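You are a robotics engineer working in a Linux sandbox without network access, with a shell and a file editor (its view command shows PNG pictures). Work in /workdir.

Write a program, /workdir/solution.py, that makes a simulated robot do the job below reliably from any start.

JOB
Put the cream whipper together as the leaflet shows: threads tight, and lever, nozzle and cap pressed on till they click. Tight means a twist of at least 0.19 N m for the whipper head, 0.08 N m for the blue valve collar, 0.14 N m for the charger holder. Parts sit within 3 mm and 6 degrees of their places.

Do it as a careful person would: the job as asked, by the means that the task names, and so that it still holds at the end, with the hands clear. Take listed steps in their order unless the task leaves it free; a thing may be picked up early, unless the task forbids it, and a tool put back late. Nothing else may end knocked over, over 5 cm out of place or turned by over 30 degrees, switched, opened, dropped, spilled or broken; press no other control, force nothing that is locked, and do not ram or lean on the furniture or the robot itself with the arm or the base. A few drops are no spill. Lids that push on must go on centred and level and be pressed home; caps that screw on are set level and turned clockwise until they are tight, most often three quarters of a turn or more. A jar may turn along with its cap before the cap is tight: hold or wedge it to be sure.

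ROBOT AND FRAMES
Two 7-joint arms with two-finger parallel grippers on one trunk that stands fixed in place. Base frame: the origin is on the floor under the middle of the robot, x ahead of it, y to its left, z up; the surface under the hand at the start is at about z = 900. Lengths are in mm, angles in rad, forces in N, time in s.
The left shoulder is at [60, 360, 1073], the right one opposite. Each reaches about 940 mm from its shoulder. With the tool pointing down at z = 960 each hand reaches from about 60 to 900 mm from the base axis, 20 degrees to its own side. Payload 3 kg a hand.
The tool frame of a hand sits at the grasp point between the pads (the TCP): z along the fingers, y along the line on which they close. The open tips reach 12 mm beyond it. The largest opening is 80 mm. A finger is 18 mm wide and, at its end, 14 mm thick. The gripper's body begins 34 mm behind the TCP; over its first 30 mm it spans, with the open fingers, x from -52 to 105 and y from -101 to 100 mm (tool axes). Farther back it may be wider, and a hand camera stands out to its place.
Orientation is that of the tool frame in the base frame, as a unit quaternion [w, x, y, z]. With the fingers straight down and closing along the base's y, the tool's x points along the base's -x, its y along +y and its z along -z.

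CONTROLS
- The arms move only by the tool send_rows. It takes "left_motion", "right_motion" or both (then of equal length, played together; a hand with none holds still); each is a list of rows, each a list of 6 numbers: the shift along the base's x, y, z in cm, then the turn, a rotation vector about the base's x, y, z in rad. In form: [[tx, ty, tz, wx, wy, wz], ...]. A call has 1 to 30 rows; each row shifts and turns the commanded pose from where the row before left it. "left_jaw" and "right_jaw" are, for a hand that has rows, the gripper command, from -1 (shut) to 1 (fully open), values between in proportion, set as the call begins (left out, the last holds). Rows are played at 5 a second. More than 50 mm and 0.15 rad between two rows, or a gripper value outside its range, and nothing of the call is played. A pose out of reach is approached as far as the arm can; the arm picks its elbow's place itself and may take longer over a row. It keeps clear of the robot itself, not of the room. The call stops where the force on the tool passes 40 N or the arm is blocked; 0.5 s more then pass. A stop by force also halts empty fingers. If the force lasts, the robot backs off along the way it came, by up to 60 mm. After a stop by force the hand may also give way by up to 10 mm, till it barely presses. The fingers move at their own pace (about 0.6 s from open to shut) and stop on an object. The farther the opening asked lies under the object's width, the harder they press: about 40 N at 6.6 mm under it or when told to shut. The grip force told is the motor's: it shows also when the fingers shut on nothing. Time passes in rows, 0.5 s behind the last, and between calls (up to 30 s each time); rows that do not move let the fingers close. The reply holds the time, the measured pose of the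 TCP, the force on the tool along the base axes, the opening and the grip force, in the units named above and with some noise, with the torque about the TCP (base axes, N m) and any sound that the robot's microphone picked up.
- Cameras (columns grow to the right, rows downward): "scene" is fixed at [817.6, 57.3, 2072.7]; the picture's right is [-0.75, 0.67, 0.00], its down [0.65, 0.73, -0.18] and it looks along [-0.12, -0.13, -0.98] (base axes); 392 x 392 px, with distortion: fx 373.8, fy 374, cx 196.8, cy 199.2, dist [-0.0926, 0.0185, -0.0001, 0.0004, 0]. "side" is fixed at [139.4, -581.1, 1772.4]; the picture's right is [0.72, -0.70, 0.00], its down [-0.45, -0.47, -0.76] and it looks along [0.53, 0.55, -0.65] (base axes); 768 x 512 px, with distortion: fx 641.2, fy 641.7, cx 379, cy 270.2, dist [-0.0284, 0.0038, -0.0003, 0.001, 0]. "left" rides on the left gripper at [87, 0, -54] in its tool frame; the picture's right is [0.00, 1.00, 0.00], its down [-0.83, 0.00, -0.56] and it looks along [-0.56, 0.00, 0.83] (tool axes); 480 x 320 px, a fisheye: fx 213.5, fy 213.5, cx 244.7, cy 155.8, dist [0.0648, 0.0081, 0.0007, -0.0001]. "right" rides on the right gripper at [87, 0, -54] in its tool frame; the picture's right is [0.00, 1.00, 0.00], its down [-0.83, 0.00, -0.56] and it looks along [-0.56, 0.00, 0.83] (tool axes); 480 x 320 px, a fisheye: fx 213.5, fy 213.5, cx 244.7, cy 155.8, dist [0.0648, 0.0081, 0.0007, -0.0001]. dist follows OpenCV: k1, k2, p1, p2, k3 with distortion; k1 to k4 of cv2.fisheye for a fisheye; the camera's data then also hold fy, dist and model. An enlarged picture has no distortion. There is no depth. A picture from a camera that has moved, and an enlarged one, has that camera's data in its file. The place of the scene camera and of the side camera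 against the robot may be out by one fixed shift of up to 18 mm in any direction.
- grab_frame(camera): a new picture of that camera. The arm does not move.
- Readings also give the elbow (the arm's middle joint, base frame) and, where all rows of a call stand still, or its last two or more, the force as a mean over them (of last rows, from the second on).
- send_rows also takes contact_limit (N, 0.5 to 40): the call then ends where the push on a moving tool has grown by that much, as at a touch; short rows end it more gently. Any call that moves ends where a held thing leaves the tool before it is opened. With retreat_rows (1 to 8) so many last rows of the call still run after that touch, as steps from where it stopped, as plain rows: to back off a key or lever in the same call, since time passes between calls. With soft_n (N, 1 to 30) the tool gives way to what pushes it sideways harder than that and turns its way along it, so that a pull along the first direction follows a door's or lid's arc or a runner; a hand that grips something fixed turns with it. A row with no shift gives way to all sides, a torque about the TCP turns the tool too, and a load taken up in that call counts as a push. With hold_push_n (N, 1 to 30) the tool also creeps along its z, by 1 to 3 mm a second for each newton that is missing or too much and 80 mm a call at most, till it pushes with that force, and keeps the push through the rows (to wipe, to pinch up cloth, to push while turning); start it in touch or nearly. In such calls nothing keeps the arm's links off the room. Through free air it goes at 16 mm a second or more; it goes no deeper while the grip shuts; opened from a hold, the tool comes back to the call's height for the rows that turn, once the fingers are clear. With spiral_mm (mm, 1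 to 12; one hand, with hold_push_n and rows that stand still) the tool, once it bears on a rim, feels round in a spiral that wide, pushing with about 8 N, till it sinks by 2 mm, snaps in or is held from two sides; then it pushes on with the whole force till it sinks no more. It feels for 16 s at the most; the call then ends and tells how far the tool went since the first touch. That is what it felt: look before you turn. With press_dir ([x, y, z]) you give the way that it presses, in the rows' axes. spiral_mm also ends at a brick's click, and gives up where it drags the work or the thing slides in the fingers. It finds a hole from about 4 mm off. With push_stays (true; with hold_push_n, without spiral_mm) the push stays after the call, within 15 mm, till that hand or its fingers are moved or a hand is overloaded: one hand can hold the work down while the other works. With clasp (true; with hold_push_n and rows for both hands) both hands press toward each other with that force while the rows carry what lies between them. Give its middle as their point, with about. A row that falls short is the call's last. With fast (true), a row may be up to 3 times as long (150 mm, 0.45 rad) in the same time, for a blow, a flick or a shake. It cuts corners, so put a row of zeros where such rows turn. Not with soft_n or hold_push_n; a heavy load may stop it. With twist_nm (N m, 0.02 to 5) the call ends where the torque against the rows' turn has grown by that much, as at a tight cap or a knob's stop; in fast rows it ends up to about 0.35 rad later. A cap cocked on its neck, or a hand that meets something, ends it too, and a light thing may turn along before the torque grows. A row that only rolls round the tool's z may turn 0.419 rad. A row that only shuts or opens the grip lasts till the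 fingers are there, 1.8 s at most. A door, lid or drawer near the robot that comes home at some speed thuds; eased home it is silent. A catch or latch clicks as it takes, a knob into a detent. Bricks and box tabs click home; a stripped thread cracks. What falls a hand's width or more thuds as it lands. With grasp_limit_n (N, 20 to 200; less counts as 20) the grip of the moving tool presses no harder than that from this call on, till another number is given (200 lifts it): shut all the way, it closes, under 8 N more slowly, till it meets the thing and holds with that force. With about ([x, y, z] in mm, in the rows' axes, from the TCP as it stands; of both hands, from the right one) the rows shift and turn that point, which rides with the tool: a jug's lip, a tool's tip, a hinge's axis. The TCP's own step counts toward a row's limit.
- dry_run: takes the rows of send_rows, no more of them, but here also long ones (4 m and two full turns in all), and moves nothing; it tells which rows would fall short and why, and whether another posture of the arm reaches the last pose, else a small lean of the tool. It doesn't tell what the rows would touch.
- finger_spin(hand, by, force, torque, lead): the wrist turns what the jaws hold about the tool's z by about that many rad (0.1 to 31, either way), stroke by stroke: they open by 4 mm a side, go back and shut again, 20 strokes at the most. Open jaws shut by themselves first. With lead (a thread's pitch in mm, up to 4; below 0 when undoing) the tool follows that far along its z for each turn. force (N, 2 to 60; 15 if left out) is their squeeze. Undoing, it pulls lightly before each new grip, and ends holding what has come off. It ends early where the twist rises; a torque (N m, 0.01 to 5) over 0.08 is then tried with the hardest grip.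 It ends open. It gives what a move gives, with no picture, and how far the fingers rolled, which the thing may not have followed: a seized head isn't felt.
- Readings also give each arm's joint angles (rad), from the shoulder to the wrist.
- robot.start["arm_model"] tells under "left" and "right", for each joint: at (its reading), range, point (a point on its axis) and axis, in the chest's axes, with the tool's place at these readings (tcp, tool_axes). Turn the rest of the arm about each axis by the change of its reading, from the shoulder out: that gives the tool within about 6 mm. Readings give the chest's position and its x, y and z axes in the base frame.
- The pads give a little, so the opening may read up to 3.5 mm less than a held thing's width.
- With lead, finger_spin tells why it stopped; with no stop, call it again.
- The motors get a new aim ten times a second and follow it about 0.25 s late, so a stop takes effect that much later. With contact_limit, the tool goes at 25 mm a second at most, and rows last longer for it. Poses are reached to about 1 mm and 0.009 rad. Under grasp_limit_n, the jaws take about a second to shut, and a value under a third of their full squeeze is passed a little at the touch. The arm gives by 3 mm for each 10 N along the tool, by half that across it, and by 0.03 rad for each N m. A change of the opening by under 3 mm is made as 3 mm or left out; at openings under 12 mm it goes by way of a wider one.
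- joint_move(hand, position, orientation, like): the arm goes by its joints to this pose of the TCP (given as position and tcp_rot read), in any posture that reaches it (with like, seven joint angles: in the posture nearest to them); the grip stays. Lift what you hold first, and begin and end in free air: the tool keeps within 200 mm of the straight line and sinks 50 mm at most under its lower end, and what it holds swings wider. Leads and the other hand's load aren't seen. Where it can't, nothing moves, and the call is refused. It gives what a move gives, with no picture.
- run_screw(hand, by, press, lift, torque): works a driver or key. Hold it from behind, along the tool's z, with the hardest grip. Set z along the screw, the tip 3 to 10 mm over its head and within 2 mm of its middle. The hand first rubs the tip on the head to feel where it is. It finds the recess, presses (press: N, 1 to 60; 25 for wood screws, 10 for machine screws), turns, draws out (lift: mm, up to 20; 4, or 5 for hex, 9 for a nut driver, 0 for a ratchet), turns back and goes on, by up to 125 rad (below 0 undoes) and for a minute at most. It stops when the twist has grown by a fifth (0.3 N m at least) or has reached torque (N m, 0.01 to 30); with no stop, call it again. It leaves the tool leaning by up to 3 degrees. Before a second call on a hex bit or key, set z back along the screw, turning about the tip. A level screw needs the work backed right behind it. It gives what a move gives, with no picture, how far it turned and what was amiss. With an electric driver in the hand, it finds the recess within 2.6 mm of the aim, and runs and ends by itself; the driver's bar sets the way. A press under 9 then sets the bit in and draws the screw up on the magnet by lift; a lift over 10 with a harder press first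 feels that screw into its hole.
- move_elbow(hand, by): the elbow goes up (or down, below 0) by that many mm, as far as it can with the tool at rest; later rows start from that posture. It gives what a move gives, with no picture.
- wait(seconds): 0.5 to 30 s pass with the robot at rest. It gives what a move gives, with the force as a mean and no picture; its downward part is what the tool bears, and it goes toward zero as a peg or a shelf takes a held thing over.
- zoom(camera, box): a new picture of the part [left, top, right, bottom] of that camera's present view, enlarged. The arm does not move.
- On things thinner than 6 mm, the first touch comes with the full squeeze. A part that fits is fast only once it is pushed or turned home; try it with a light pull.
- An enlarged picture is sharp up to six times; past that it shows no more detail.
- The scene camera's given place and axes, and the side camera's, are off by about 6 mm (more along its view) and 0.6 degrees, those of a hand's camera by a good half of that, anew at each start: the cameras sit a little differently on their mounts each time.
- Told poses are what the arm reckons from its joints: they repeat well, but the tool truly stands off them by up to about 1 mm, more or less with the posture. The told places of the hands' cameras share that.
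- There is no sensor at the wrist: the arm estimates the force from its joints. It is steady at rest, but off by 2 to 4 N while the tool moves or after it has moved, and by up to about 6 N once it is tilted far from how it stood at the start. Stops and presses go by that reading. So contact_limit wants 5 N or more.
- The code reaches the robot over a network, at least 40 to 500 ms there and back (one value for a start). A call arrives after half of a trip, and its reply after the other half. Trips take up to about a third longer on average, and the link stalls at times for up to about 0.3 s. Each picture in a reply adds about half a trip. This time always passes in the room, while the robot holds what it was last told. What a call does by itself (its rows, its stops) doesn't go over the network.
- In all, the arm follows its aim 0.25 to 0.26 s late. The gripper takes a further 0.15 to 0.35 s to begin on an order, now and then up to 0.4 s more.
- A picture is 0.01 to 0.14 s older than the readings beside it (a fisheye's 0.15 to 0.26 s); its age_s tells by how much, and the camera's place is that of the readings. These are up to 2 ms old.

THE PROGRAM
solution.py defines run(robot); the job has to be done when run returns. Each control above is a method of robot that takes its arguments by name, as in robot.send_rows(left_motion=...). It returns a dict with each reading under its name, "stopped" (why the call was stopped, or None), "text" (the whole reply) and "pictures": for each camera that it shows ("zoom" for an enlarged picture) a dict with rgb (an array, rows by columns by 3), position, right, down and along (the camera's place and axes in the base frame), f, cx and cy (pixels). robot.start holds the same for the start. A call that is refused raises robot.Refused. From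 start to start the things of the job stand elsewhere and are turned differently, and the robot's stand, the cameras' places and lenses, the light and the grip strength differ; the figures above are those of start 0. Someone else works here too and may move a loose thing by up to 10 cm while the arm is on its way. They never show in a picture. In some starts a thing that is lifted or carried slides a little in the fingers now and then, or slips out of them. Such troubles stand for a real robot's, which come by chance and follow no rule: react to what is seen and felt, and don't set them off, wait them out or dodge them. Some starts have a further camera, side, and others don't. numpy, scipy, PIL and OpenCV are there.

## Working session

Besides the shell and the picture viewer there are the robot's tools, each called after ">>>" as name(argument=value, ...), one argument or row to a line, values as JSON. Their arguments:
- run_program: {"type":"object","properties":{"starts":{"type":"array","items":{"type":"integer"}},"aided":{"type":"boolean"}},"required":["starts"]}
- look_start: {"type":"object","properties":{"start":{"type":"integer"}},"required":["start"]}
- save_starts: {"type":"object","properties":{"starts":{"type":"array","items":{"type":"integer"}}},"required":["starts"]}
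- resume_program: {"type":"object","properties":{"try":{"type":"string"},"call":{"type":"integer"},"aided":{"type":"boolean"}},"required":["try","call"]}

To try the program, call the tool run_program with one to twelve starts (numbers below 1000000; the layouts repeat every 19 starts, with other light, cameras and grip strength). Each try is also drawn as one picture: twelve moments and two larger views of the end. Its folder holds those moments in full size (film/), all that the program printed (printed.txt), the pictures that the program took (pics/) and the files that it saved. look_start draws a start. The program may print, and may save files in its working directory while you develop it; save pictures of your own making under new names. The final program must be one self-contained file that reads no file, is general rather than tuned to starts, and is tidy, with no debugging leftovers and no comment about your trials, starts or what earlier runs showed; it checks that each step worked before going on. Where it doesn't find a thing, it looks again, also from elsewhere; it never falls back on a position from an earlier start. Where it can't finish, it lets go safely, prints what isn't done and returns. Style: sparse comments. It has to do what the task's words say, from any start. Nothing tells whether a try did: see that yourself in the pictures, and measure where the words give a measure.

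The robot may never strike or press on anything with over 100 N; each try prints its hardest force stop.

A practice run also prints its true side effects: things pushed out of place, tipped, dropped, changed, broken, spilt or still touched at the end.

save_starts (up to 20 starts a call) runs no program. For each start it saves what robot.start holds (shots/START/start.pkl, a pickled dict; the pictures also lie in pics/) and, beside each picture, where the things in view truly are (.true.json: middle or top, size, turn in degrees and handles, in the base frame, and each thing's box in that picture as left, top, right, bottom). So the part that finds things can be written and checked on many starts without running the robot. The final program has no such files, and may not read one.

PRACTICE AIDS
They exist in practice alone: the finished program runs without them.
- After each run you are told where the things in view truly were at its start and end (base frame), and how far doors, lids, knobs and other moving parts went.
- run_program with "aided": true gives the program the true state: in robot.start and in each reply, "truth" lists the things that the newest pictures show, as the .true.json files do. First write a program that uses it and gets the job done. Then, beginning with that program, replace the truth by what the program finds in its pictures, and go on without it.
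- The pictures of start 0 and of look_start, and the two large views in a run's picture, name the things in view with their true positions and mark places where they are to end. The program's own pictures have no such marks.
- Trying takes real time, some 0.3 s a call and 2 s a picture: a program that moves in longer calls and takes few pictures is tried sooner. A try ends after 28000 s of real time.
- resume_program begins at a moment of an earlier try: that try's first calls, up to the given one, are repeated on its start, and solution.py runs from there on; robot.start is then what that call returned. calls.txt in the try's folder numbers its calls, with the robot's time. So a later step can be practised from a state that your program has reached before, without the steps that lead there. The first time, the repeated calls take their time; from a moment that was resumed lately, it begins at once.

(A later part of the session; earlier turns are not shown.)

```bash
cd /workdir; cat src/d_job.py
```

```text
# The job.

HOLD_HEIGHT = BOARD + 55
BOTTLE_BOX = np.array([((-55, -31, -29), (200, 31, 33))])
SLANTS = range(-42, 43, 6)
MOST_SKEW = 57
# A hand on the head can turn this far before it meets the other hand's camera.
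HEAD_SWEEP = 84
# In this grip (N) the fingers slip on a tight part before its thread could strip.
TIGHTENING_GRIP = 32


def hold_pose(position):
    return moved_to(LEVEL, (position[0] - 2, position[1], HOLD_HEIGHT))


def floor_under(pose):
    return BOARD if pose[2, 3] > BOARD - 10 else COUNTER


def pinching(point, yaw, slant, floor):
    """The tool pose that pinches the point, with the fingertips kept just above the floor."""
    tool = pointing_down(point, yaw) @ turn(y=slant) @ shift(z=-6)
    tips = apply(tool, block((-9, 9), [0], [12]))[:, 2].min()
    return shift(z=max(floor + 2 - tips, 0)) @ tool


def handling(name, pose):
    """How the part is gripped: a lever that has fallen over is taken by its ends, to be righted."""
    return LEVER_BY_ENDS if name == 'lever' and tilt(pose) > 45 else PARTS[name]


def grasps(name, pose):
    """Tool poses that pinch the part across its axis, each with its skew against that axis."""
    part = handling(name, pose)
    if name == 'lever':
        yaws = bearing(pose[:3, 0]) + np.array([90, 270] if part is LEVER_BY_ENDS else [0, 180])
    else:
        yaws = bearing(pose[:3, 2]) + np.array([0, 180]) if 12 < tilt(pose) < 168 else range(0, 360, 15)
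    for yaw, slant in product(yaws, SLANTS):
        tool = pinching(apply(pose, part.pinch), yaw, slant, floor_under(pose))
        yield lean(inverse(tool) @ pose), tool


def way_is_free(arm, opening, tool, obstacles, margin):
    """Whether the hand gets down to the pose and back up again."""
    way = (shift(z=rise) @ tool @ shift(z=-back) for rise, back in product(range(0, 151, 50), (0, 40)))
    return all(arm.clearance(arm.within_reach(pose), opening, obstacles) > margin for pose in way)


def crossing(arm, tool, bottle):
    """How far the arm's wrist comes over to the side of the arm that holds the bottle."""
    return max(arm.side * (bottle[1] - apply(tool, WRIST)[1]), 0)


class Job:
    """Keeps track of the whipper and of the loose parts while the arms fit one part after another."""

    def __init__(self, robot):
        self.robot, latest_reply = robot, dict(robot.start)
        self.arms = [Arm(robot, name, latest_reply) for name in ('left', 'right')]
        self.board = Board([robot.start['pictures'][arm.name] for arm in self.arms])
        self.loose, self.cups, self.done, self.hindered = {}, [], [], []
        self.whipper, self.taken_from, self.favoured_yaw = None, None, 0
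        self.worker, self.holder = self.arms[0], None

    @property
    def ceiling(self):
        """A height above the holding hand, the whipper and the next part, unless that is in the hand."""
        names = list(PARTS)[:len(self.done) + (not self.worker.load)]
        tops = [PARTS[name].seat[2] + PARTS[name].rest + bounds(SHAPES[name])[1][2] for name in names]
        return max(HOLD_HEIGHT + 105, BOARD + max(tops, default=0)) + 20

    def seat(self, name):
        return self.whipper.pose @ shift(*PARTS[name].seat)

    def bodies(self, but=None):
        loose = [body for name, body in self.loose.items() if name != but]
        return loose + [self.whipper] * bool(self.whipper)

    def clutter(self, but=None):
        bodies = [body for name, body in self.loose.items() if name != but] + self.cups
        return np.vstack([np.zeros((0, 3))] + [cloud(body.pieces, body.pose)[::3] for body in bodies])

    def station(self):
        """Points on the whipper and on the hand that holds it."""
        hand = apply(hold_pose(self.whipper.pose[:3, 3]), box_points(hand_boxes(60)))
        return np.r_[cloud(self.whipper.pieces, self.whipper.pose)[::3], hand]

    # Finding things.

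    def overview(self, arm, spot, yaw=0.0):
        pose = pointing_down((*spot[:2], BOARD + 246), yaw) @ shift(x=60)
        arm.travel(arm.raised(pose, self.ceiling), self.ceiling, jaw=80)
        return arm.view((95, 5, 395, 205))

    def scan(self, arm, spot, names, yaw, floors):
        """Looks down at the area round the spot for the named parts; a single one may have fallen over."""
        wide, views = self.overview(arm, spot, yaw), {}
        for floor, name in product(floors, names):
            found = [self.loose[name]] if name in self.loose else []
            if found and floor == COUNTER:
                continue
            for pixel in patches(wide, name, self.board, floor, self.bodies()):
                point, key = wide.point(pixel, floor), tuple(pixel // 20)
                if key not in views:
                    views[key] = arm.look([point], 130 if name == 'bottle' else 95)
                found += [recognise(views[key], name, point, overturned, self.board, self.bodies() + self.cups)
                          for overturned in {False, len(names) == 1 and name in FALLEN}]
            if found and best_of(found).quality > (GOOD if name in ('bottle', 'head', 'valve') else SURE):
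                self.loose[name] = best_of(found)

    def survey(self, names):
        """Searches the board, and then from other sides also the counter round it, for the parts."""
        if self.holder:
            self.let_go()
        for ahead, yaw in ((0, 0), (-150, 0), (0, 60), (100, -30)):
            floors = (BOARD, COUNTER) if ahead and len(names) == 1 else (BOARD,)
            for arm, offsets in zip(self.arms, ((0.6,), (0, -0.6))):
                for offset in offsets:
                    if any(name not in self.loose for name in names):
                        spot = apply(self.board.pose, (ahead, offset * self.board.half[1], 0))
                        self.scan(arm, spot, names, -yaw * arm.side, floors)
                self.withdraw(arm)

    def find(self, name, near):
        """Looks for a part that has gone astray: where it was last, on its seat, then everywhere."""
        if near is not None:
            self.scan(self.worker, near, [name], 0, (BOARD, COUNTER))
            if name not in self.loose:
                body = self.on_seat(name, self.views_from_above(self.worker, self.whipper))
                if body.quality > SURE:
                    self.loose[name] = body
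            if name not in self.loose:
                self.scan(self.worker, near, [name], -100 * self.worker.side, (BOARD, COUNTER))
        if name not in self.loose:
            self.survey([name])
        return name in self.loose

    def on_seat(self, name, views):
        """The best fit of the part where it would rest on the whipper."""
        pose = self.seat(name) @ shift(z=PARTS[name].rest + 2)
        return best_turn(views, name, SHAPES[name], pose, (2, 2, 4, 3, 3), [self.whipper])

    def views_from_above(self, arm, body):
        """Two pictures of the body, with the hand turned a quarter between them."""
        poses = [arm.raised(pointing_down(body.pose[:3, 3], yaw - 15 * arm.side), self.ceiling)
                 for yaw in (-50, 50)]
        points, views = cloud(body.pieces, body.pose), []
        for pose in sorted(poses, key=lambda pose: abs(arm.roll_of(pose) - arm.roll_of(arm.pose))):
            arm.travel(pose, self.ceiling, jaw=80)
            views.append(arm.look(points[points[:, 2] > points[:, 2].max() - 110], 20))
        return views

    def inspect(self, arm, views=None):
        """Measures where the whipper stands and how its head is turned; returns whether it was seen."""
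        views = views or self.views_from_above(arm, self.whipper)
        slack = (3, 3, 0, 0, 0, 4) if self.holder and arm.camera.calibrated else (6, 6, 0, 0, 0, 4)
        body = fit(views, Body(self.whipper.pieces, self.whipper.pose, slack))
        self.whipper.quality = body.quality
        if body.quality > FAIR:
            self.whipper.pose = body.pose
        return body.quality > FAIR

    def find_whipper(self, arm):
        """Measures the whipper where it stood, or else looks for it round that place."""
        if self.inspect(arm):
            return
        stood = self.whipper.pose
        wide, offsets = self.overview(arm, stood[:3, 3]), np.arange(-100, 101, 25)
        tries = [fit([wide], Body(self.whipper.pieces, shift(*offset) @ stood, (10, 10, 0, 0, 0, 10)))
                 for offset in block(offsets, offsets, [0]) if norm(offset) < 115]
        for body in sorted(tries, key=lambda body: -body.quality)[:3]:
            self.whipper.pose = body.pose
            if self.inspect(arm):
                return
        self.whipper.pose = stood
        raise Setback('the bottle is not where it stood')

    # Holding the bottle.

    def withdraw(self, arm):
        if norm(step_between(arm.pose, arm.park)) > 10:
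            arm.travel(arm.park, self.ceiling)

    def let_go(self):
        """Brings the hands to their parking places, the one at the bottle last."""
        for arm in self.arms:
            if arm is not self.holder:
                with suppress(Setback):
                    self.withdraw(arm)
        arm = self.holder
        if arm:
            arm.release(80)
            back = hold_pose(self.whipper.pose[:3, 3]) @ shift(2, 0, -70)
            arm.go(at_height(back, max(back[2, 3], arm.pose[2, 3])), pace=20)
            arm.go(shift(-80, 60 * arm.side) @ at_height(back, BOARD + 186))
            arm.change_posture(arm.park, self.robot.start[f'{arm.name}_joint angles'])
            self.holder = None

    def take_hold(self):
        """Has the other hand grip the bottle from the robot's side, low enough to leave its top free."""
        arm = next(arm for arm in self.arms if arm is not self.worker)
        if self.holder is arm and arm.load and arm.holds():
            return
        self.let_go()
        self.find_whipper(arm)
        hold = hold_pose(self.whipper.pose[:3, 3])
        ready = at_height(hold, BOARD + 186) @ shift(z=-150)
        arm.travel(pointing_down(ready[:3, 3] + (0, 100 * arm.side, 100)), self.ceiling)
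        arm.change_posture(ready, SIDE_POSTURE)
        self.holder = arm
        if not arm.go(hold @ shift(z=-70), pace=10, contact_limit=15):
            view = arm.look(cloud(self.whipper.pieces, self.whipper.pose))
            still_there = fit([view], Body(self.whipper.pieces, self.whipper.pose)).quality > FAINT
            if still_there and not arm.go(hold, pace=5, contact_limit=10):
                self.clasp()
                return
        self.let_go()
        raise Setback('the hand did not get to the bottle')

    def clasp(self):
        """Shuts the holding hand on the bottle, which may shift it a little."""
        self.whipper.quality = 0
        self.holder.take('bottle', BOTTLE_WIDTH)

    def renew_hold(self):
        """Grips the bottle anew if it is seen to have slid in the fingers; returns whether it had."""
        hold = hold_pose(self.whipper.pose[:3, 3])
        slid = abs(step_between(self.holder.pose, hold)[0]) > 4
        if slid:
            self.holder.release(70)
            self.holder.go(hold, pace=5, contact_limit=10)
            self.clasp()
        return slid

    def spots(self):
        """The bottle's place, and those along the board's near edge to which it can be slid freely."""
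        here, clutter = self.whipper.pose[:3, 3], self.clutter()
        if any(body.pose[2, 3] > HOLD_HEIGHT for body in self.loose.values()):
            return [here]
        boxes = np.r_[hand_boxes(60), BOTTLE_BOX]
        least = min(clearance(hold_pose(here), boxes, clutter) - 1, 10)
        along = np.arange(100 - self.board.half[1], self.board.half[1] - 100, 15)
        edge = apply(self.board.pose, block([55 - self.board.half[0]], along, [0]))
        return [here] + [spot for spot in edge if self.holder.stretch(hold_pose(spot)) < REACH - 80
                         and all(clearance(hold_pose(point), boxes, clutter) > least
                                 for point in np.linspace(here, spot, int(norm(spot - here) / 15) + 2))]

    def workable(self, spot, name):
        """Whether the working hand reaches over the whipper with the part, were the bottle at the spot."""
        height = max(bounds(self.whipper.pieces, self.whipper.pose)[1][2], HOLD_HEIGHT + 105)
        return self.worker.stretch(pointing_down((*spot[:2], height + PARTS[name].pinch[2] + 35))) < REACH - 25

    def slide_bottle(self, spot):
        arm, way = self.holder, spot - self.whipper.pose[:3, 3]
        if norm(way) > 1:
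            start = at_height(moved_to(LEVEL, arm.pose[:3, 3]), HOLD_HEIGHT)
            end = shift(*way[:2]) @ start
            try:
                arm.go(shift(z=3) @ start, shift(z=3) @ end, end, pace=20)
            finally:
                self.whipper.pose = shift(*step_between(start, arm.pose)[:2]) @ self.whipper.pose
                self.whipper.quality = 0
            arm.release(65)
            self.clasp()

    # Picking up.

    def room(self, arm, opening, tool, obstacles):
        """The open hand's clearance at a pose low over the board; negative where it cannot be."""
        hand = apply(tool, box_points(hand_boxes(opening)[:3], 40))
        if arm.reaches(tool, tool @ shift(z=-40)) and (hand[:, 2] > self.board.floor(hand) + 3).all():
            return arm.clearance(tool, opening, obstacles)
        return -1

    def possible_grasps(self, arm, name, pose, obstacles):
        """The arm's grasps of the part as (cost, tool pose); the plain grasp costs least."""
        found = []
        for skew, tool in grasps(name, pose):
            room = self.room(arm, handling(name, pose).width + 16, tool, obstacles)
            if room > 1:
                cost = 10 * skew + 500 * (skew > MOST_SKEW) + 10 * max(5 - room, 0)
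                found.append((cost + abs(wrap(hand_yaw(tool) - self.favoured_yaw)) / 5, tool))
        return sorted(found, key=lambda grasp: grasp[0])

    def any_pinch(self, body, obstacles):
        """An opening and a tool pose at which the working hand gets some hold of the body."""
        points, middle, options = cloud(body.pieces, body.pose), middle_of(body), []
        for share, yaw, slant in product((0, 0.6, -0.6), range(0, 360, 15), SLANTS[1::3]):
            tool = pinching(middle + share * (body.pose[:3, 3] - middle), yaw, slant, floor_under(body.pose))
            opening = 2 * abs(apply(inverse(tool), points)[:, 1]).max() + 10
            room = min(self.room(self.worker, opening, pose, obstacles) for pose in (tool, shift(z=40) @ tool))
            if opening < 80 and room > 0:
                options.append((abs(slant) / 10 + abs(share) + opening / 20 - min(room, 6), opening, tool))
        if not options or middle[2] > HOLD_HEIGHT:
            raise Hindrance('it is hemmed in')
        return min(options, key=lambda option: option[0])[1:]

    def slide_free(self, name):
        """Moves the bottle aside, and slides a part that cannot be picked up toward open space."""
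        middle = middle_of(self.loose[name])
        arm = min(self.arms, key=lambda arm: norm(middle - arm.shoulder) + 500 * self.hindered.count(arm))
< truncated lines 306-338 >
...])
        self.take_hold()
        here, station = self.whipper.pose[:3, 3], self.station()
        spots = [(min(norm(spot - here), 20 + norm(spot - here) / 10) + 40 * (not self.workable(spot, name)), spot)
                 for spot in self.spots()]
        plans = [(cost + effort + 2 * crossing(self.worker, tool, spot) - 45 * margin, tool, spot, margin)
                 for cost, tool in options for effort, spot in spots for margin in (10, 0)]
        opening = handling(name, self.loose[name].pose).width + 16
        for _, tool, spot, margin in sorted(plans, key=lambda plan: plan[0]):
            if way_is_free(self.worker, opening, tool, station + spot - here, margin):
                self.slide_bottle(spot)
                return tool
        if self.hindered:
            self.slide_free(name)
        raise Hindrance('there is no room to grip it')

    def pick(self, name):
        tool = self.plan_pick(name)
        arm, seen = self.worker, self.loose[name]
        if self.whipper.quality < FAIR:
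            self.find_whipper(arm)
            if self.renew_hold():
                self.find_whipper(arm)
        views = [] if arm.camera.calibrated else self.views_from_above(arm, seen)
        near, floor = tool @ shift(z=-40), floor_under(seen.pose)
        arm.travel(near if floor == BOARD else arm.raised(near, self.ceiling), self.ceiling,
                   jaw=handling(name, seen.pose).width + 16)
        if floor < BOARD and arm.go(near, pace=5, contact_limit=8):
            raise Setback('something on the counter is in the way')
        views.append(arm.look(cloud(seen.pieces, seen.pose), 18))
        body = fit(views, Body(seen.pieces, seen.pose, seen.slack), self.bodies(but=name) + self.cups)
        if body.quality < FAINT:
            raise Setback('it is no longer where it was seen')
        options = [pose for _, pose in grasps(name, body.pose)]
        self.close_on(name, body.pose, min(options, key=lambda pose: norm(step_between(tool, pose)[3:])))
        arm.go(shift(z=25) @ arm.pose, pace=12)

    def close_on(self, name, pose, tool):
        arm, part = self.worker, handling(name, pose)
        arm.go(tool @ shift(z=-28))
        arm.go(tool @ shift(z=-6), pace=5, contact_limit=9)
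        arm.go(tool, pace=3, contact_limit=8)
        if norm(arm.pose[:3, 3] - tool[:3, 3]) > 4:
            raise Setback('the fingers met something on the way to it')
        arm.take(name, part.width)
        held = inverse(moved_to(tool, arm.pose[:3, 3])) @ pose
        arm.held, arm.clicked = shift(y=-apply(held, part.pinch)[1]) @ held, False
        self.taken_from = pose
        del self.loose[name]

    def better_place(self, name):
        """A free place to lay the held part down, turned so that the hand can grip it as needed."""
        arm, obstacles = self.worker, np.r_[self.clutter(), self.station()]
        grid = block(*(np.arange(70 - half, half - 69, 30) for half in self.board.half), [0])
        spots = sorted((spot for spot in apply(self.board.pose, grid) if arm.reaches(pointing_down(spot))),
                       key=lambda spot: norm(spot - arm.shoulder) / 5 - min(norm(obstacles - spot).min(), 140))
        aim, opening = 180 if name in FLAT else 90, arm.width + 20
        slants = sorted(SLANTS, key=lambda slant: abs(tilt(turn(y=slant) @ arm.held) - aim))
        for slant, spot, yaw in product(slants[:5], spots[:30], range(0, 360, 15)):
            pose = pointing_down(spot, -yaw * arm.side) @ turn(y=slant) @ arm.held
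            pose = shift(z=BOARD - bounds(SHAPES[name], pose)[0][2]) @ pose
            tool = pose @ inverse(arm.held)
            if self.room(arm, opening, tool, obstacles) > 5 and way_is_free(arm, opening, tool, obstacles, 5):
                if name in FLAT:
                    return pose
                options = self.possible_grasps(arm, name, pose, obstacles)
                if sum(lean(inverse(grasp) @ pose) < MOST_SKEW + tilt(pose) - 90 for _, grasp in options) > 1:
                    return pose
        raise Hindrance('there is no room to turn it round')

    def set_down(self, name, pose):
        """Sets the part down at the pose if it is in the hand, and lifts the open hand clear."""
        arm = self.worker
        if arm.load:
            tool = pose @ inverse(arm.held)
            arm.travel(shift(z=40) @ tool, self.ceiling)
            arm.go(shift(z=-2) @ tool, pace=3, contact_limit=7)
        arm.release(max(arm.reading('opening') + 6, PARTS[name].width + 12))
        arm.go(shift(z=25) @ arm.pose, pace=12)

    # Fitting.

    def placement(self, name, held):
        """The tool's pose, from the seat, at which the held part is home and the hand has most room."""
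        arm, seat, part = self.worker, self.seat(name), PARTS[name]
        station, options = self.station(), []
        for spin in [0] if name == 'lever' else range(0, 360, 15):
            tool = shift(z=part.entered) @ seat @ turn(z=spin) @ inverse(held)
            righted = pointing_down(tool[:3, 3], hand_yaw(tool)) if name in THREADS else tool
            room = min(arm.clearance(pose, part.width + 7, station) for pose in (tool, righted))
            if room > -1 and arm.reaches(arm.over(tool, self.ceiling)):
                inward = -tool[:2, 2] @ unit(tool[:2, 3] - arm.shoulder[:2])
                options.append((abs(hand_yaw(tool)) / 30 - min(room, 8) + 6 * inward, spin))
        if not options:
            raise Hindrance('the hand has no room to set it on')
        return turn(z=min(options)[1]) @ inverse(held)

    def bring(self, name):
        """Carries the part over its seat and looks at both; returns the tool's pose for setting it on."""
        arm, here = self.worker, self.whipper.pose[:3, 3]
        if not self.workable(here, name):
            arm.go(arm.raised(arm.pose, self.ceiling), pace=30)
            spots = sorted(self.spots(), key=lambda spot: norm(spot - here))
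            self.slide_bottle(next((spot for spot in spots if self.workable(spot, name)), here))
        for _ in range(3):
            placement = self.placement(name, arm.held)
            arm.travel(arm.over(self.seat(name) @ placement, self.ceiling), self.ceiling)
            view = arm.look(cloud(SHAPES[name], arm.pose @ shift(z=8) @ arm.held), 18)
            held, quality = pose_in_hand(view, name, arm.held, [self.whipper])
            if quality < FAINT and name != 'gasket':
                raise Setback('it has turned in the fingers')
            if held is arm.held:
                break
            arm.held = held
        load = Body(SHAPES[name], view.tool @ arm.held)
        points = cloud(self.whipper.pieces, self.whipper.pose)
        slack = (1, 1, 0, 0, 0, 0.3) if self.whipper.quality > FAIR else (8, 2, 0, 0, 0, 5)
        view = arm.look(points[points[:, 2] > BOARD + 105])
        body = fit([view], Body(self.whipper.pieces, self.whipper.pose, slack), [load])
        if body.quality > FAIR:
            self.whipper = body
        return self.seat(name) @ placement

    def lower(self, name, home):
        """Lowers the part until it bears, feeling for the way in if it is on a rim; whether it got in."""
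        arm, part = self.worker, PARTS[name]

        def entered():
            return arm.foot[2] - self.seat(name)[2, 3] < part.entered

        def touch(target, force):
            return arm.go(at_height(target, home[2, 3] - 8), pace=2, contact_limit=force)

        above = shift(z=part.entered + 10) @ home
        bears = arm.pose[2, 3] > above[2, 3] and arm.go(above, pace=4, contact_limit=8) or touch(home, 7)
        if bears and not entered():
            bears = touch(arm.pose, 10)
        if bears and not entered():
            arm.play([STILL] * 3, hold_push_n=10, spiral_mm=3, press_dir=[0, 0, -1])
        return bears and entered()

    def set_on(self, name):
        for _ in range(3):
            home = self.bring(name)
            if not self.renew_hold() and self.lower(name, home):
                return
        raise Setback('it does not go onto its seat')

    def screw(self, name):
        """Runs the part down in a light grip, then turns on in a firm one; returns the twist felt."""
        arm, part, thread = self.worker, PARTS[name], THREADS[name]
        centre = apply(self.seat(name), part.pinch) + (part.rest + 5) * UP
        middle, sweep = (0, HEAD_SWEEP) if name == 'head' else (arm.easy_yaw(centre) + 20 * arm.side, 220)
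        loose = part.width + 7
        arm.release(loose)
        arm.go(pointing_down(centre, hand_yaw(arm.pose)), pace=5)
        start = pointing_down(centre, middle + sweep / 2)
        arm.roll(arm.roll_of(start) - arm.roll_of(arm.pose), loose)
        for _ in range(int(np.ceil((thread.turns + 0.25) * 360 / sweep))):
            arm.roll(-sweep, part.width - 3, thread.pitch)
            arm.roll(sweep, loose, thread.pitch)
        twists = []
        while len(twists) < 2 or len(twists) < 5 and max(twists) < thread.tight + 0.06:
            arm.roll(-16, 0, grasp_limit_n=TIGHTENING_GRIP)
            gripping = arm.reading('ft_torque')[2]
            arm.grip(loose)
            twists.append(gripping - arm.reading('ft_torque')[2])
        return max(twists)

    def probe(self, name):
        """Touches the top of the released part; returns how far it stands above its place."""
        arm, part = self.worker, PARTS[name]
        top = bounds(SHAPES[name])[1][2]
        tool = self.seat(name) @ self.placement(name, inverse(pointing_down((part.pinch[0], 0, top + 12))))
        arm.go(shift(z=max(tool[2, 3] + 18 - arm.pose[2, 3], 20)) @ arm.pose, pace=15)
        arm.travel(shift(z=18) @ tool, self.ceiling)
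        arm.grip(22 if name == 'gasket' else 0)
        arm.go(shift(z=-8) @ tool, pace=2, contact_limit=7)
        if name in PUSH_FITS and not arm.clicked and abs(arm.pose[2, 3] - tool[2, 3]) < part.entered:
            arm.press(30, 9)
        excess = arm.pose[2, 3] - tool[2, 3]
        arm.go(shift(z=20) @ arm.pose, pace=10)
        return excess

    def fasten(self, name):
        arm, part = self.worker, PARTS[name]
        note = 'clicked on' if name in PUSH_FITS else 'in place'
        if name in THREADS:
            felt = self.screw(name)
            if felt < THREADS[name].tight:
                raise Setback(f'the twist is only {felt:.2f} N m')
            note = f'tight at {felt:.2f} N m'
        elif name in PUSH_FITS and arm.load:
            arm.press(24, part.rest + 5)
        arm.release(part.width + (7 if name == 'lever' else 12))
        excess = self.probe(name)
        if abs(excess) > 2.5:
            raise Setback(f'its top is {excess:+.0f} mm from its place')
        if name in PUSH_FITS and not arm.clicked:
            raise Setback('it did not click')
        print(f'{name}: {note} ({excess:+.1f} mm)')

    def attempt(self, name):
        offset = inverse(self.seat(name)) @ self.loose[name].pose
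        askew = tilt(offset) > 6 or name == 'lever' and abs(bearing(offset[:3, 0])) > 4
        if askew or norm(offset[:2, 3]) > 4 or offset[2, 3] > PARTS[name].entered:
            self.pick(name)
            if lean(self.worker.held) > (8 if name == 'lever' else MOST_SKEW + 4 * (not self.hindered)):
                self.taken_from = self.better_place(name)
                raise Setback('it has to be gripped from another side')
            self.set_on(name)
        else:
            del self.loose[name]
            self.take_hold()
            self.worker.travel(self.worker.over(pointing_down(self.seat(name)[:3, 3]), self.ceiling), self.ceiling)
        self.fasten(name)

    def face_lever_away(self):
        """Turns the whole whipper until the lever's pin points away from the holding hand."""
        arm = self.worker
        remaining = (bearing(self.whipper.pose[:3, 0]) - 180) % 360
        if abs(wrap(remaining)) > 20:
            tool = pointing_down(apply(self.seat('head'), (0, 0, 26)), HEAD_SWEEP / 2)
            arm.travel(tool, self.ceiling, jaw=72)
            self.holder.release(64)
            strokes = int(remaining / HEAD_SWEEP) + 1
            for _ in range(strokes):
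                arm.roll(-remaining / strokes, 54)
                arm.roll(remaining / strokes, 68)
            with suppress(Setback):
                self.clasp()
            self.read_head()

    def read_head(self):
        """Finds out which way the head has come to face."""
        views = self.views_from_above(self.worker, self.whipper)
        self.whipper = best_turn(views, 'head', self.whipper.pieces, self.whipper.pose, (1.5, 1.5, 0, 0, 0))
        self.inspect(self.worker, views)

    def add(self, name):
        """Fits one part, trying again after setbacks, and then also with the hand turned."""
        near, self.hindered, self.worker.clicked = None, [], False
        for yaw in (0, 0, 45, -45, 0, 90, -90) * 2:
            self.favoured_yaw = yaw
            try:
                if name not in self.loose and not self.find(name, near):
                    break
                self.attempt(name)
                return
            except (Setback, self.robot.Refused) as trouble:
                print(f'{name}: {trouble}')
                if isinstance(trouble, Hindrance):
                    self.hindered.append(self.worker)
                with suppress(Setback, self.robot.Refused):
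                    if self.worker is self.holder:
                        self.let_go()
                    else:
                        self.set_down(name, self.taken_from)
                near = self.loose.pop(name, self.worker).pose[:3, 3]
        raise Setback(f'the {name} could not be found or fitted')

    def assemble(self):
        self.survey(list(AREAS))
        if 'bottle' not in self.loose:
            raise Setback('the bottle is nowhere to be seen')
        self.whipper = self.loose.pop('bottle')
        self.cups = [Body(CUPS[name], self.loose[name].pose) for name in CUPS if name in self.loose]
        for name, part in PARTS.items():
            self.add(name)
            self.done.append(name)
            self.whipper.pieces = self.whipper.pieces + placed(SHAPES[name], shift(*part.seat))
            if name == 'head':
                self.read_head()
                self.face_lever_away()
            else:
                self.inspect(self.worker)

    def stand_clear(self):
        with suppress(Setback, self.robot.Refused):
            if self.worker.load in PARTS:
                self.set_down(self.worker.load, self.taken_from)
        with suppress(Setback, self.robot.Refused):
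            self.let_go()


def run(robot):
    job = Job(robot)
    try:
        job.assemble()
    except Exception as trouble:
        print(f'Stopped: {trouble}.')
    job.stand_clear()
    missing = [name for name in PARTS if name not in job.done]
    print(f'Not fitted: {", ".join(missing)}.' if missing else 'The whipper is assembled.')
```

```bash
cd /workdir; sed -n 300,345p src/d_job.py; cat src/c_arm.py
```

```text
        return min(options, key=lambda option: option[0])[1:]

    def slide_free(self, name):
        """Moves the bottle aside, and slides a part that cannot be picked up toward open space."""
        middle = middle_of(self.loose[name])
        arm = min(self.arms, key=lambda arm: norm(middle - arm.shoulder) + 500 * self.hindered.count(arm))
        self.worker = arm
        self.take_hold()
        self.slide_bottle(min(self.spots(),
                              key=lambda spot: abs(abs(spot[1] - middle[1]) - 200) + arm.side * spot[1] / 5))
        self.let_go()
        obstacles = np.r_[self.clutter(but=name), cloud(self.whipper.pieces, self.whipper.pose)]
        opening, *way = self.any_pinch(self.loose[name], obstacles)

        def openness(pose):
            space = min(norm(obstacles - pose[:3, 3]).min(), abs(self.board.margin(pose[:3, 3])), 130)
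            strain = max(arm.stretch(pose) - REACH + 150, 0) / 5 + norm(pose[:3, 3] - middle) / 20
            return space - strain - 500 * (self.room(arm, opening, pose, obstacles) < 0)

        for _ in range(8):
            way.append(max([way[-1]] + [shift(*step) @ way[-1] for step in circle(12, 0, 16)], key=openness))
        arm.travel(shift(z=40) @ way[0], self.ceiling, jaw=opening, contact_limit=10)
        if not arm.go(way[0], pace=4, contact_limit=8):
            arm.grip(0, grasp_limit_n=20)
            arm.go(*way, pace=4, contact_limit=8)

    def plan_pick(self, name):
        """Chooses a hand and a grasp, and has the other hand hold the bottle where it leaves room."""
        choices = []
        for arm in self.arms:
            options = self.possible_grasps(arm, name, self.loose[name].pose, self.clutter(but=name))
            if options:
                cost, tool = options[0]
                cost += 3 * crossing(arm, tool, self.whipper.pose[:3, 3]) + 150 * (arm is self.holder)
                choices.append((cost + 500 * self.hindered.count(arm), arm, options))
        if not choices:
            self.slide_free(name)
            raise Setback('no hand can grip it the way it lies')
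        _, self.worker, options = min(choices, key=lambda choice: choice[0])
        self.take_hold()
        here, station = self.whipper.pose[:3, 3], self.station()
        spots = [(min(norm(spot - here), 20 + norm(spot - here) / 10) + 40 * (not self.workable(spot, name)), spot)
                 for spot in self.spots()]
        plans = [(cost + effort + 2 * crossing(self.worker, tool, spot) - 45 * margin, tool, spot, margin)
                 for cost, tool in options for effort, spot in spots for margin in (10, 0)]
        opening = handling(name, self.loose[name].pose).width + 16


# Moving.

REACH = 705
SIDE_POSTURE = [0.7, 0.1, 0.1, 2.35, -2.2, 1.1, -0.55]
STILL = np.zeros(6)
WRIST = (0, 0, -207)
FOREARM_BOX = np.array([((-200, -92, -52), (52, 92, 52))])


class Setback(Exception):
    """Something went wrong that another attempt may put right."""


class Hindrance(Setback):
    """A lack of room or reach, which the other hand may not have."""


def hand_boxes(opening):
    """Boxes, as (low, high) in the tool frame, round the body, camera, wrist and fingers."""
    boxes = [((-52, -101, -140), (40, 101, -34)), ((40, -30, -100), (105, 30, -34)),
             ((-60, -60, -260), (60, 60, -140))]
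    for half_width, thickness, back, front in ((9, 14, -10, 12), (11, 28, -34, -10)):
        for near in (opening / 2, -opening / 2 - thickness):
            boxes.append(((-half_width, near, back), (half_width, near + thickness, front)))
    return np.array(boxes, float)


def box_points(boxes, spacing=20):
    return np.vstack([block(*(np.linspace(a, b, int((b - a) / spacing) + 2) for a, b in zip(*box)))
                      for box in boxes])


def clearance(pose, boxes, points):
    local = apply(inverse(pose), points)[:, None]
    return np.maximum(boxes[:, 0] - local, local - boxes[:, 1]).max(2).min(initial=100)


def hand_yaw(pose):
    return wrap(bearing(pose[:3, 1]) - 90)


def lean(pose):
    return 180 - tilt(pose)


def pointing_down(position, yaw=0.0):
    return shift(*position) @ turn(z=yaw) @ DOWN


def at_height(pose, height):
    return moved_to(pose, (*pose[:2, 3], height))


def interpolate(poses, pace):
    for start, end in zip(poses, poses[1:]):
        step = step_between(start, end)
        count = int(max(norm(step[:3]) / pace, norm(step[3:]) / 0.12)) + 1
        yield from (stepped(start, step * (index + 1) / count) for index in range(count))


class Arm:
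    """One arm; load names the thing in its fingers, with its width and its pose (held) in the tool frame."""

    def __init__(self, robot, name, reply):
        self.robot, self.name, self.reply = robot, name, reply
        self.side = 1 if name == 'left' else -1
        self.shoulder = np.array([60.0, 360.0 * self.side, 1073.0])
        self.park = pointing_down((430, 400 * self.side, 1260))
        self.camera = Camera(robot.start['pictures'][name])
        self.load, self.width, self.held, self.clicked = None, 0, np.eye(4), False

    def reading(self, key):
        return self.reply[f'{self.name}_{key}']

    @property
    def pose(self):
        w, x, y, z = self.reading('tcp_rot')
        return frame(self.reading('position'), Rotation.from_quat([x, y, z, w]).as_matrix())

    @property
    def foot(self):
        return (self.pose @ self.held)[:3, 3]

    def holds(self):
        if self.load == 'gasket':
            # The soft ring's push on the fingers flickers, so a low reading is taken again.
            if self.reading('finger_force') <= 0.8:
                self.reply.update(self.robot.wait(seconds=0.5))
            return self.reading('finger_force') > 0.8
        return self.reading('finger_force') > 3 and abs(self.reading('opening') + 1 - self.width) < 4

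    def hinge(self, pose):
        """Where the forearm ends with the tool at this pose."""
        return apply(pose, WRIST + 88 * unit(apply(inverse(pose), self.shoulder) * (1, 1, 0)))

    def stretch(self, pose):
        return norm(self.hinge(pose) - self.shoulder)

    def clearance(self, pose, opening, points):
        """How far the points are from the hand and the forearm, which bulges toward the other arm."""
        along = unit(self.hinge(pose) - self.shoulder - 150 * UP)
        across = unit(np.cross(along, pose[:3, 2]))
        forearm = frame(self.hinge(pose) - 38 * self.side * across, np.c_[along, across, np.cross(along, across)])
        return min(clearance(pose, hand_boxes(opening), points), clearance(forearm, FOREARM_BOX, points))

    def within_reach(self, pose, reach=REACH):
        while self.stretch(pose) > reach:
            pose = shift(*2 * unit(self.shoulder[:2] - pose[:2, 3])) @ pose
        return pose

    def easy_yaw(self, position):
        """The yaw at which the last joint is in the middle of its range."""
        return bearing(position - self.shoulder) - 45 * self.side

    def roll_of(self, pose):
        return wrap(hand_yaw(pose) - self.easy_yaw(pose[:3, 3]))

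    def reaches(self, *poses):
        return all(self.stretch(pose) <= REACH and abs(self.roll_of(pose)) < 152 - lean(pose) / 2
                   for pose in poses)

    def play(self, steps, jaw=None, **options):
        """Sends steps (mm and rad) as rows; returns why they were stopped, if they were."""
        options[f'{self.name}_motion'] = (np.array(steps) / np.repeat([10, 1], 3)).tolist()
        if jaw is not None:
            options[f'{self.name}_jaw'] = min(jaw / 40 - 1, 1)
        self.reply.update(self.robot.send_rows(**options))
        self.clicked |= any(line.startswith('heard') and ('snap' in line or 'click' in line)
                            for line in self.reply['text'].splitlines())
        if self.load and not self.holds():
            lost, self.load = self.load, None
            raise Setback(f'the {lost} is not in the fingers')
        return self.reply['stopped']

    def go(self, *poses, pace=45, **options):
        """Moves through the poses, by pace mm a row; returns whether a touch ended the move."""
        reach = np.clip(max(self.stretch(self.pose), self.stretch(poses[-1])) + 1, REACH, REACH + 8)
        path = [self.within_reach(pose, reach) for pose in interpolate([self.pose, *poses], pace)]
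        path = list(interpolate([self.pose, *path], 47))
        for _ in range(len(path) // 29 + 4):
            batch = path[:29]
            steps = [step_between(*pair) for pair in zip([self.pose, *batch], batch)]
            stopped = self.play([*steps, STILL], **options)
            if stopped and 'left the tool' in stopped:
                self.play([STILL, STILL])
                path = path[np.argmin([norm(step_between(self.pose, pose)) for pose in batch]):]
            elif stopped and 'contact_limit' in options:
                return True
            elif stopped or norm(self.pose[:3, 3] - batch[-1][:3, 3]) > 15:
                raise Hindrance(f'the {self.name} arm fell short ({stopped or "out of reach"})')
            else:
                path = path[29:]
            if not path:
                return False
        raise Setback(f'the {self.name} arm keeps being stopped')

    def over(self, pose, ceiling):
        """The pose, at the height at which the hand and its load are just above the ceiling."""
        points = box_points(hand_boxes(80), 300)
        if self.load:
            points = np.r_[points, cloud(SHAPES[self.load], self.held)]
        return shift(z=ceiling - apply(pose, points)[:, 2].min()) @ pose

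    def raised(self, pose, ceiling):
        return at_height(pose, max(pose[2, 3], self.over(pose, ceiling)[2, 3]))

    def travel(self, target, ceiling, **options):
        """Goes to the target above the ceiling, rolling the way that the wrist allows."""
        start, end = self.raised(self.pose, ceiling), self.raised(target, ceiling)
        way = [start, end, self.within_reach(target)]
        if abs(self.roll_of(start) - self.roll_of(end)) > 120:
            half = (start[:3, 3] + end[:3, 3]) / 2
            yaw = self.easy_yaw(half) + (self.roll_of(start) + self.roll_of(end)) / 2
            way.insert(1, pointing_down(half, yaw))
        self.go(*way, pace=30 if self.load else 42, **options)

    def grip(self, opening, **options):
        self.play([STILL], jaw=opening, **options)

    def take(self, name, width):
        """Grips the thing; the soft gasket is only squeezed a little."""
        self.load, self.width = name, width
        self.grip(27 if name == 'gasket' else 0, grasp_limit_n=200)

    def release(self, opening):
        self.load = None
        self.grip(opening)

    def roll(self, angle, jaw, pitch=0.0, **options):
        """Sets the jaws, then turns about the vertical, following a thread of the given pitch."""
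        count = int(abs(angle) / 23) + 1
        step = np.array([0, 0, pitch * angle / 360, 0, 0, np.radians(angle)]) / count
        self.play([STILL] + [step] * count, jaw=jaw, **options)

    def press(self, force, travel):
        """Pushes down by stages until a click, the force or the travel is reached, then eases off."""
        start, idle, pushed = self.pose[2, 3], self.reading('force')[2], 0
        while (not self.clicked and pushed < 24 and start - self.pose[2, 3] < travel
               and self.reading('force')[2] - idle < force):
            if self.play([(0, 0, -1, 0, 0, 0)] * 2):
                return
            pushed += 2
        self.play([(0, 0, pushed - (start - self.pose[2, 3]), 0, 0, 0)])

    def change_posture(self, pose, like):
        x, y, z, w = Rotation.from_matrix(pose[:3, :3]).as_quat().tolist()
        self.reply.update(self.robot.joint_move(hand=self.name, position=pose[:3, 3].tolist(),
                                                orientation=[w, x, y, z], like=list(like)))

    def view(self, box):
        picture = self.robot.zoom(camera=self.name, box=[float(edge) for edge in box])['pictures']['zoom']
        view = View(picture, self.camera, self.reading('position'))
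        view.screens = [Body(finger_pieces(self.reading('opening')), view.tool)]
        return view

    def look(self, points, margin=12):
        """An enlarged picture of the points, with a margin (mm) round them."""
        local = apply(inverse(self.pose @ MOUNT), points)
        pixels = self.camera.pixels(local)
        half = np.ptp(pixels, axis=0).max() / 2 + margin * self.camera.lens['f'] / norm(local).mean()
        half = np.clip(half, 39, 130)
        size = np.array(self.camera.lens['rgb'].shape[1::-1])
        centre = np.clip((pixels.min(0) + pixels.max(0)) / 2, half, size - half)
        return self.view([*centre - half, *centre + half])
```

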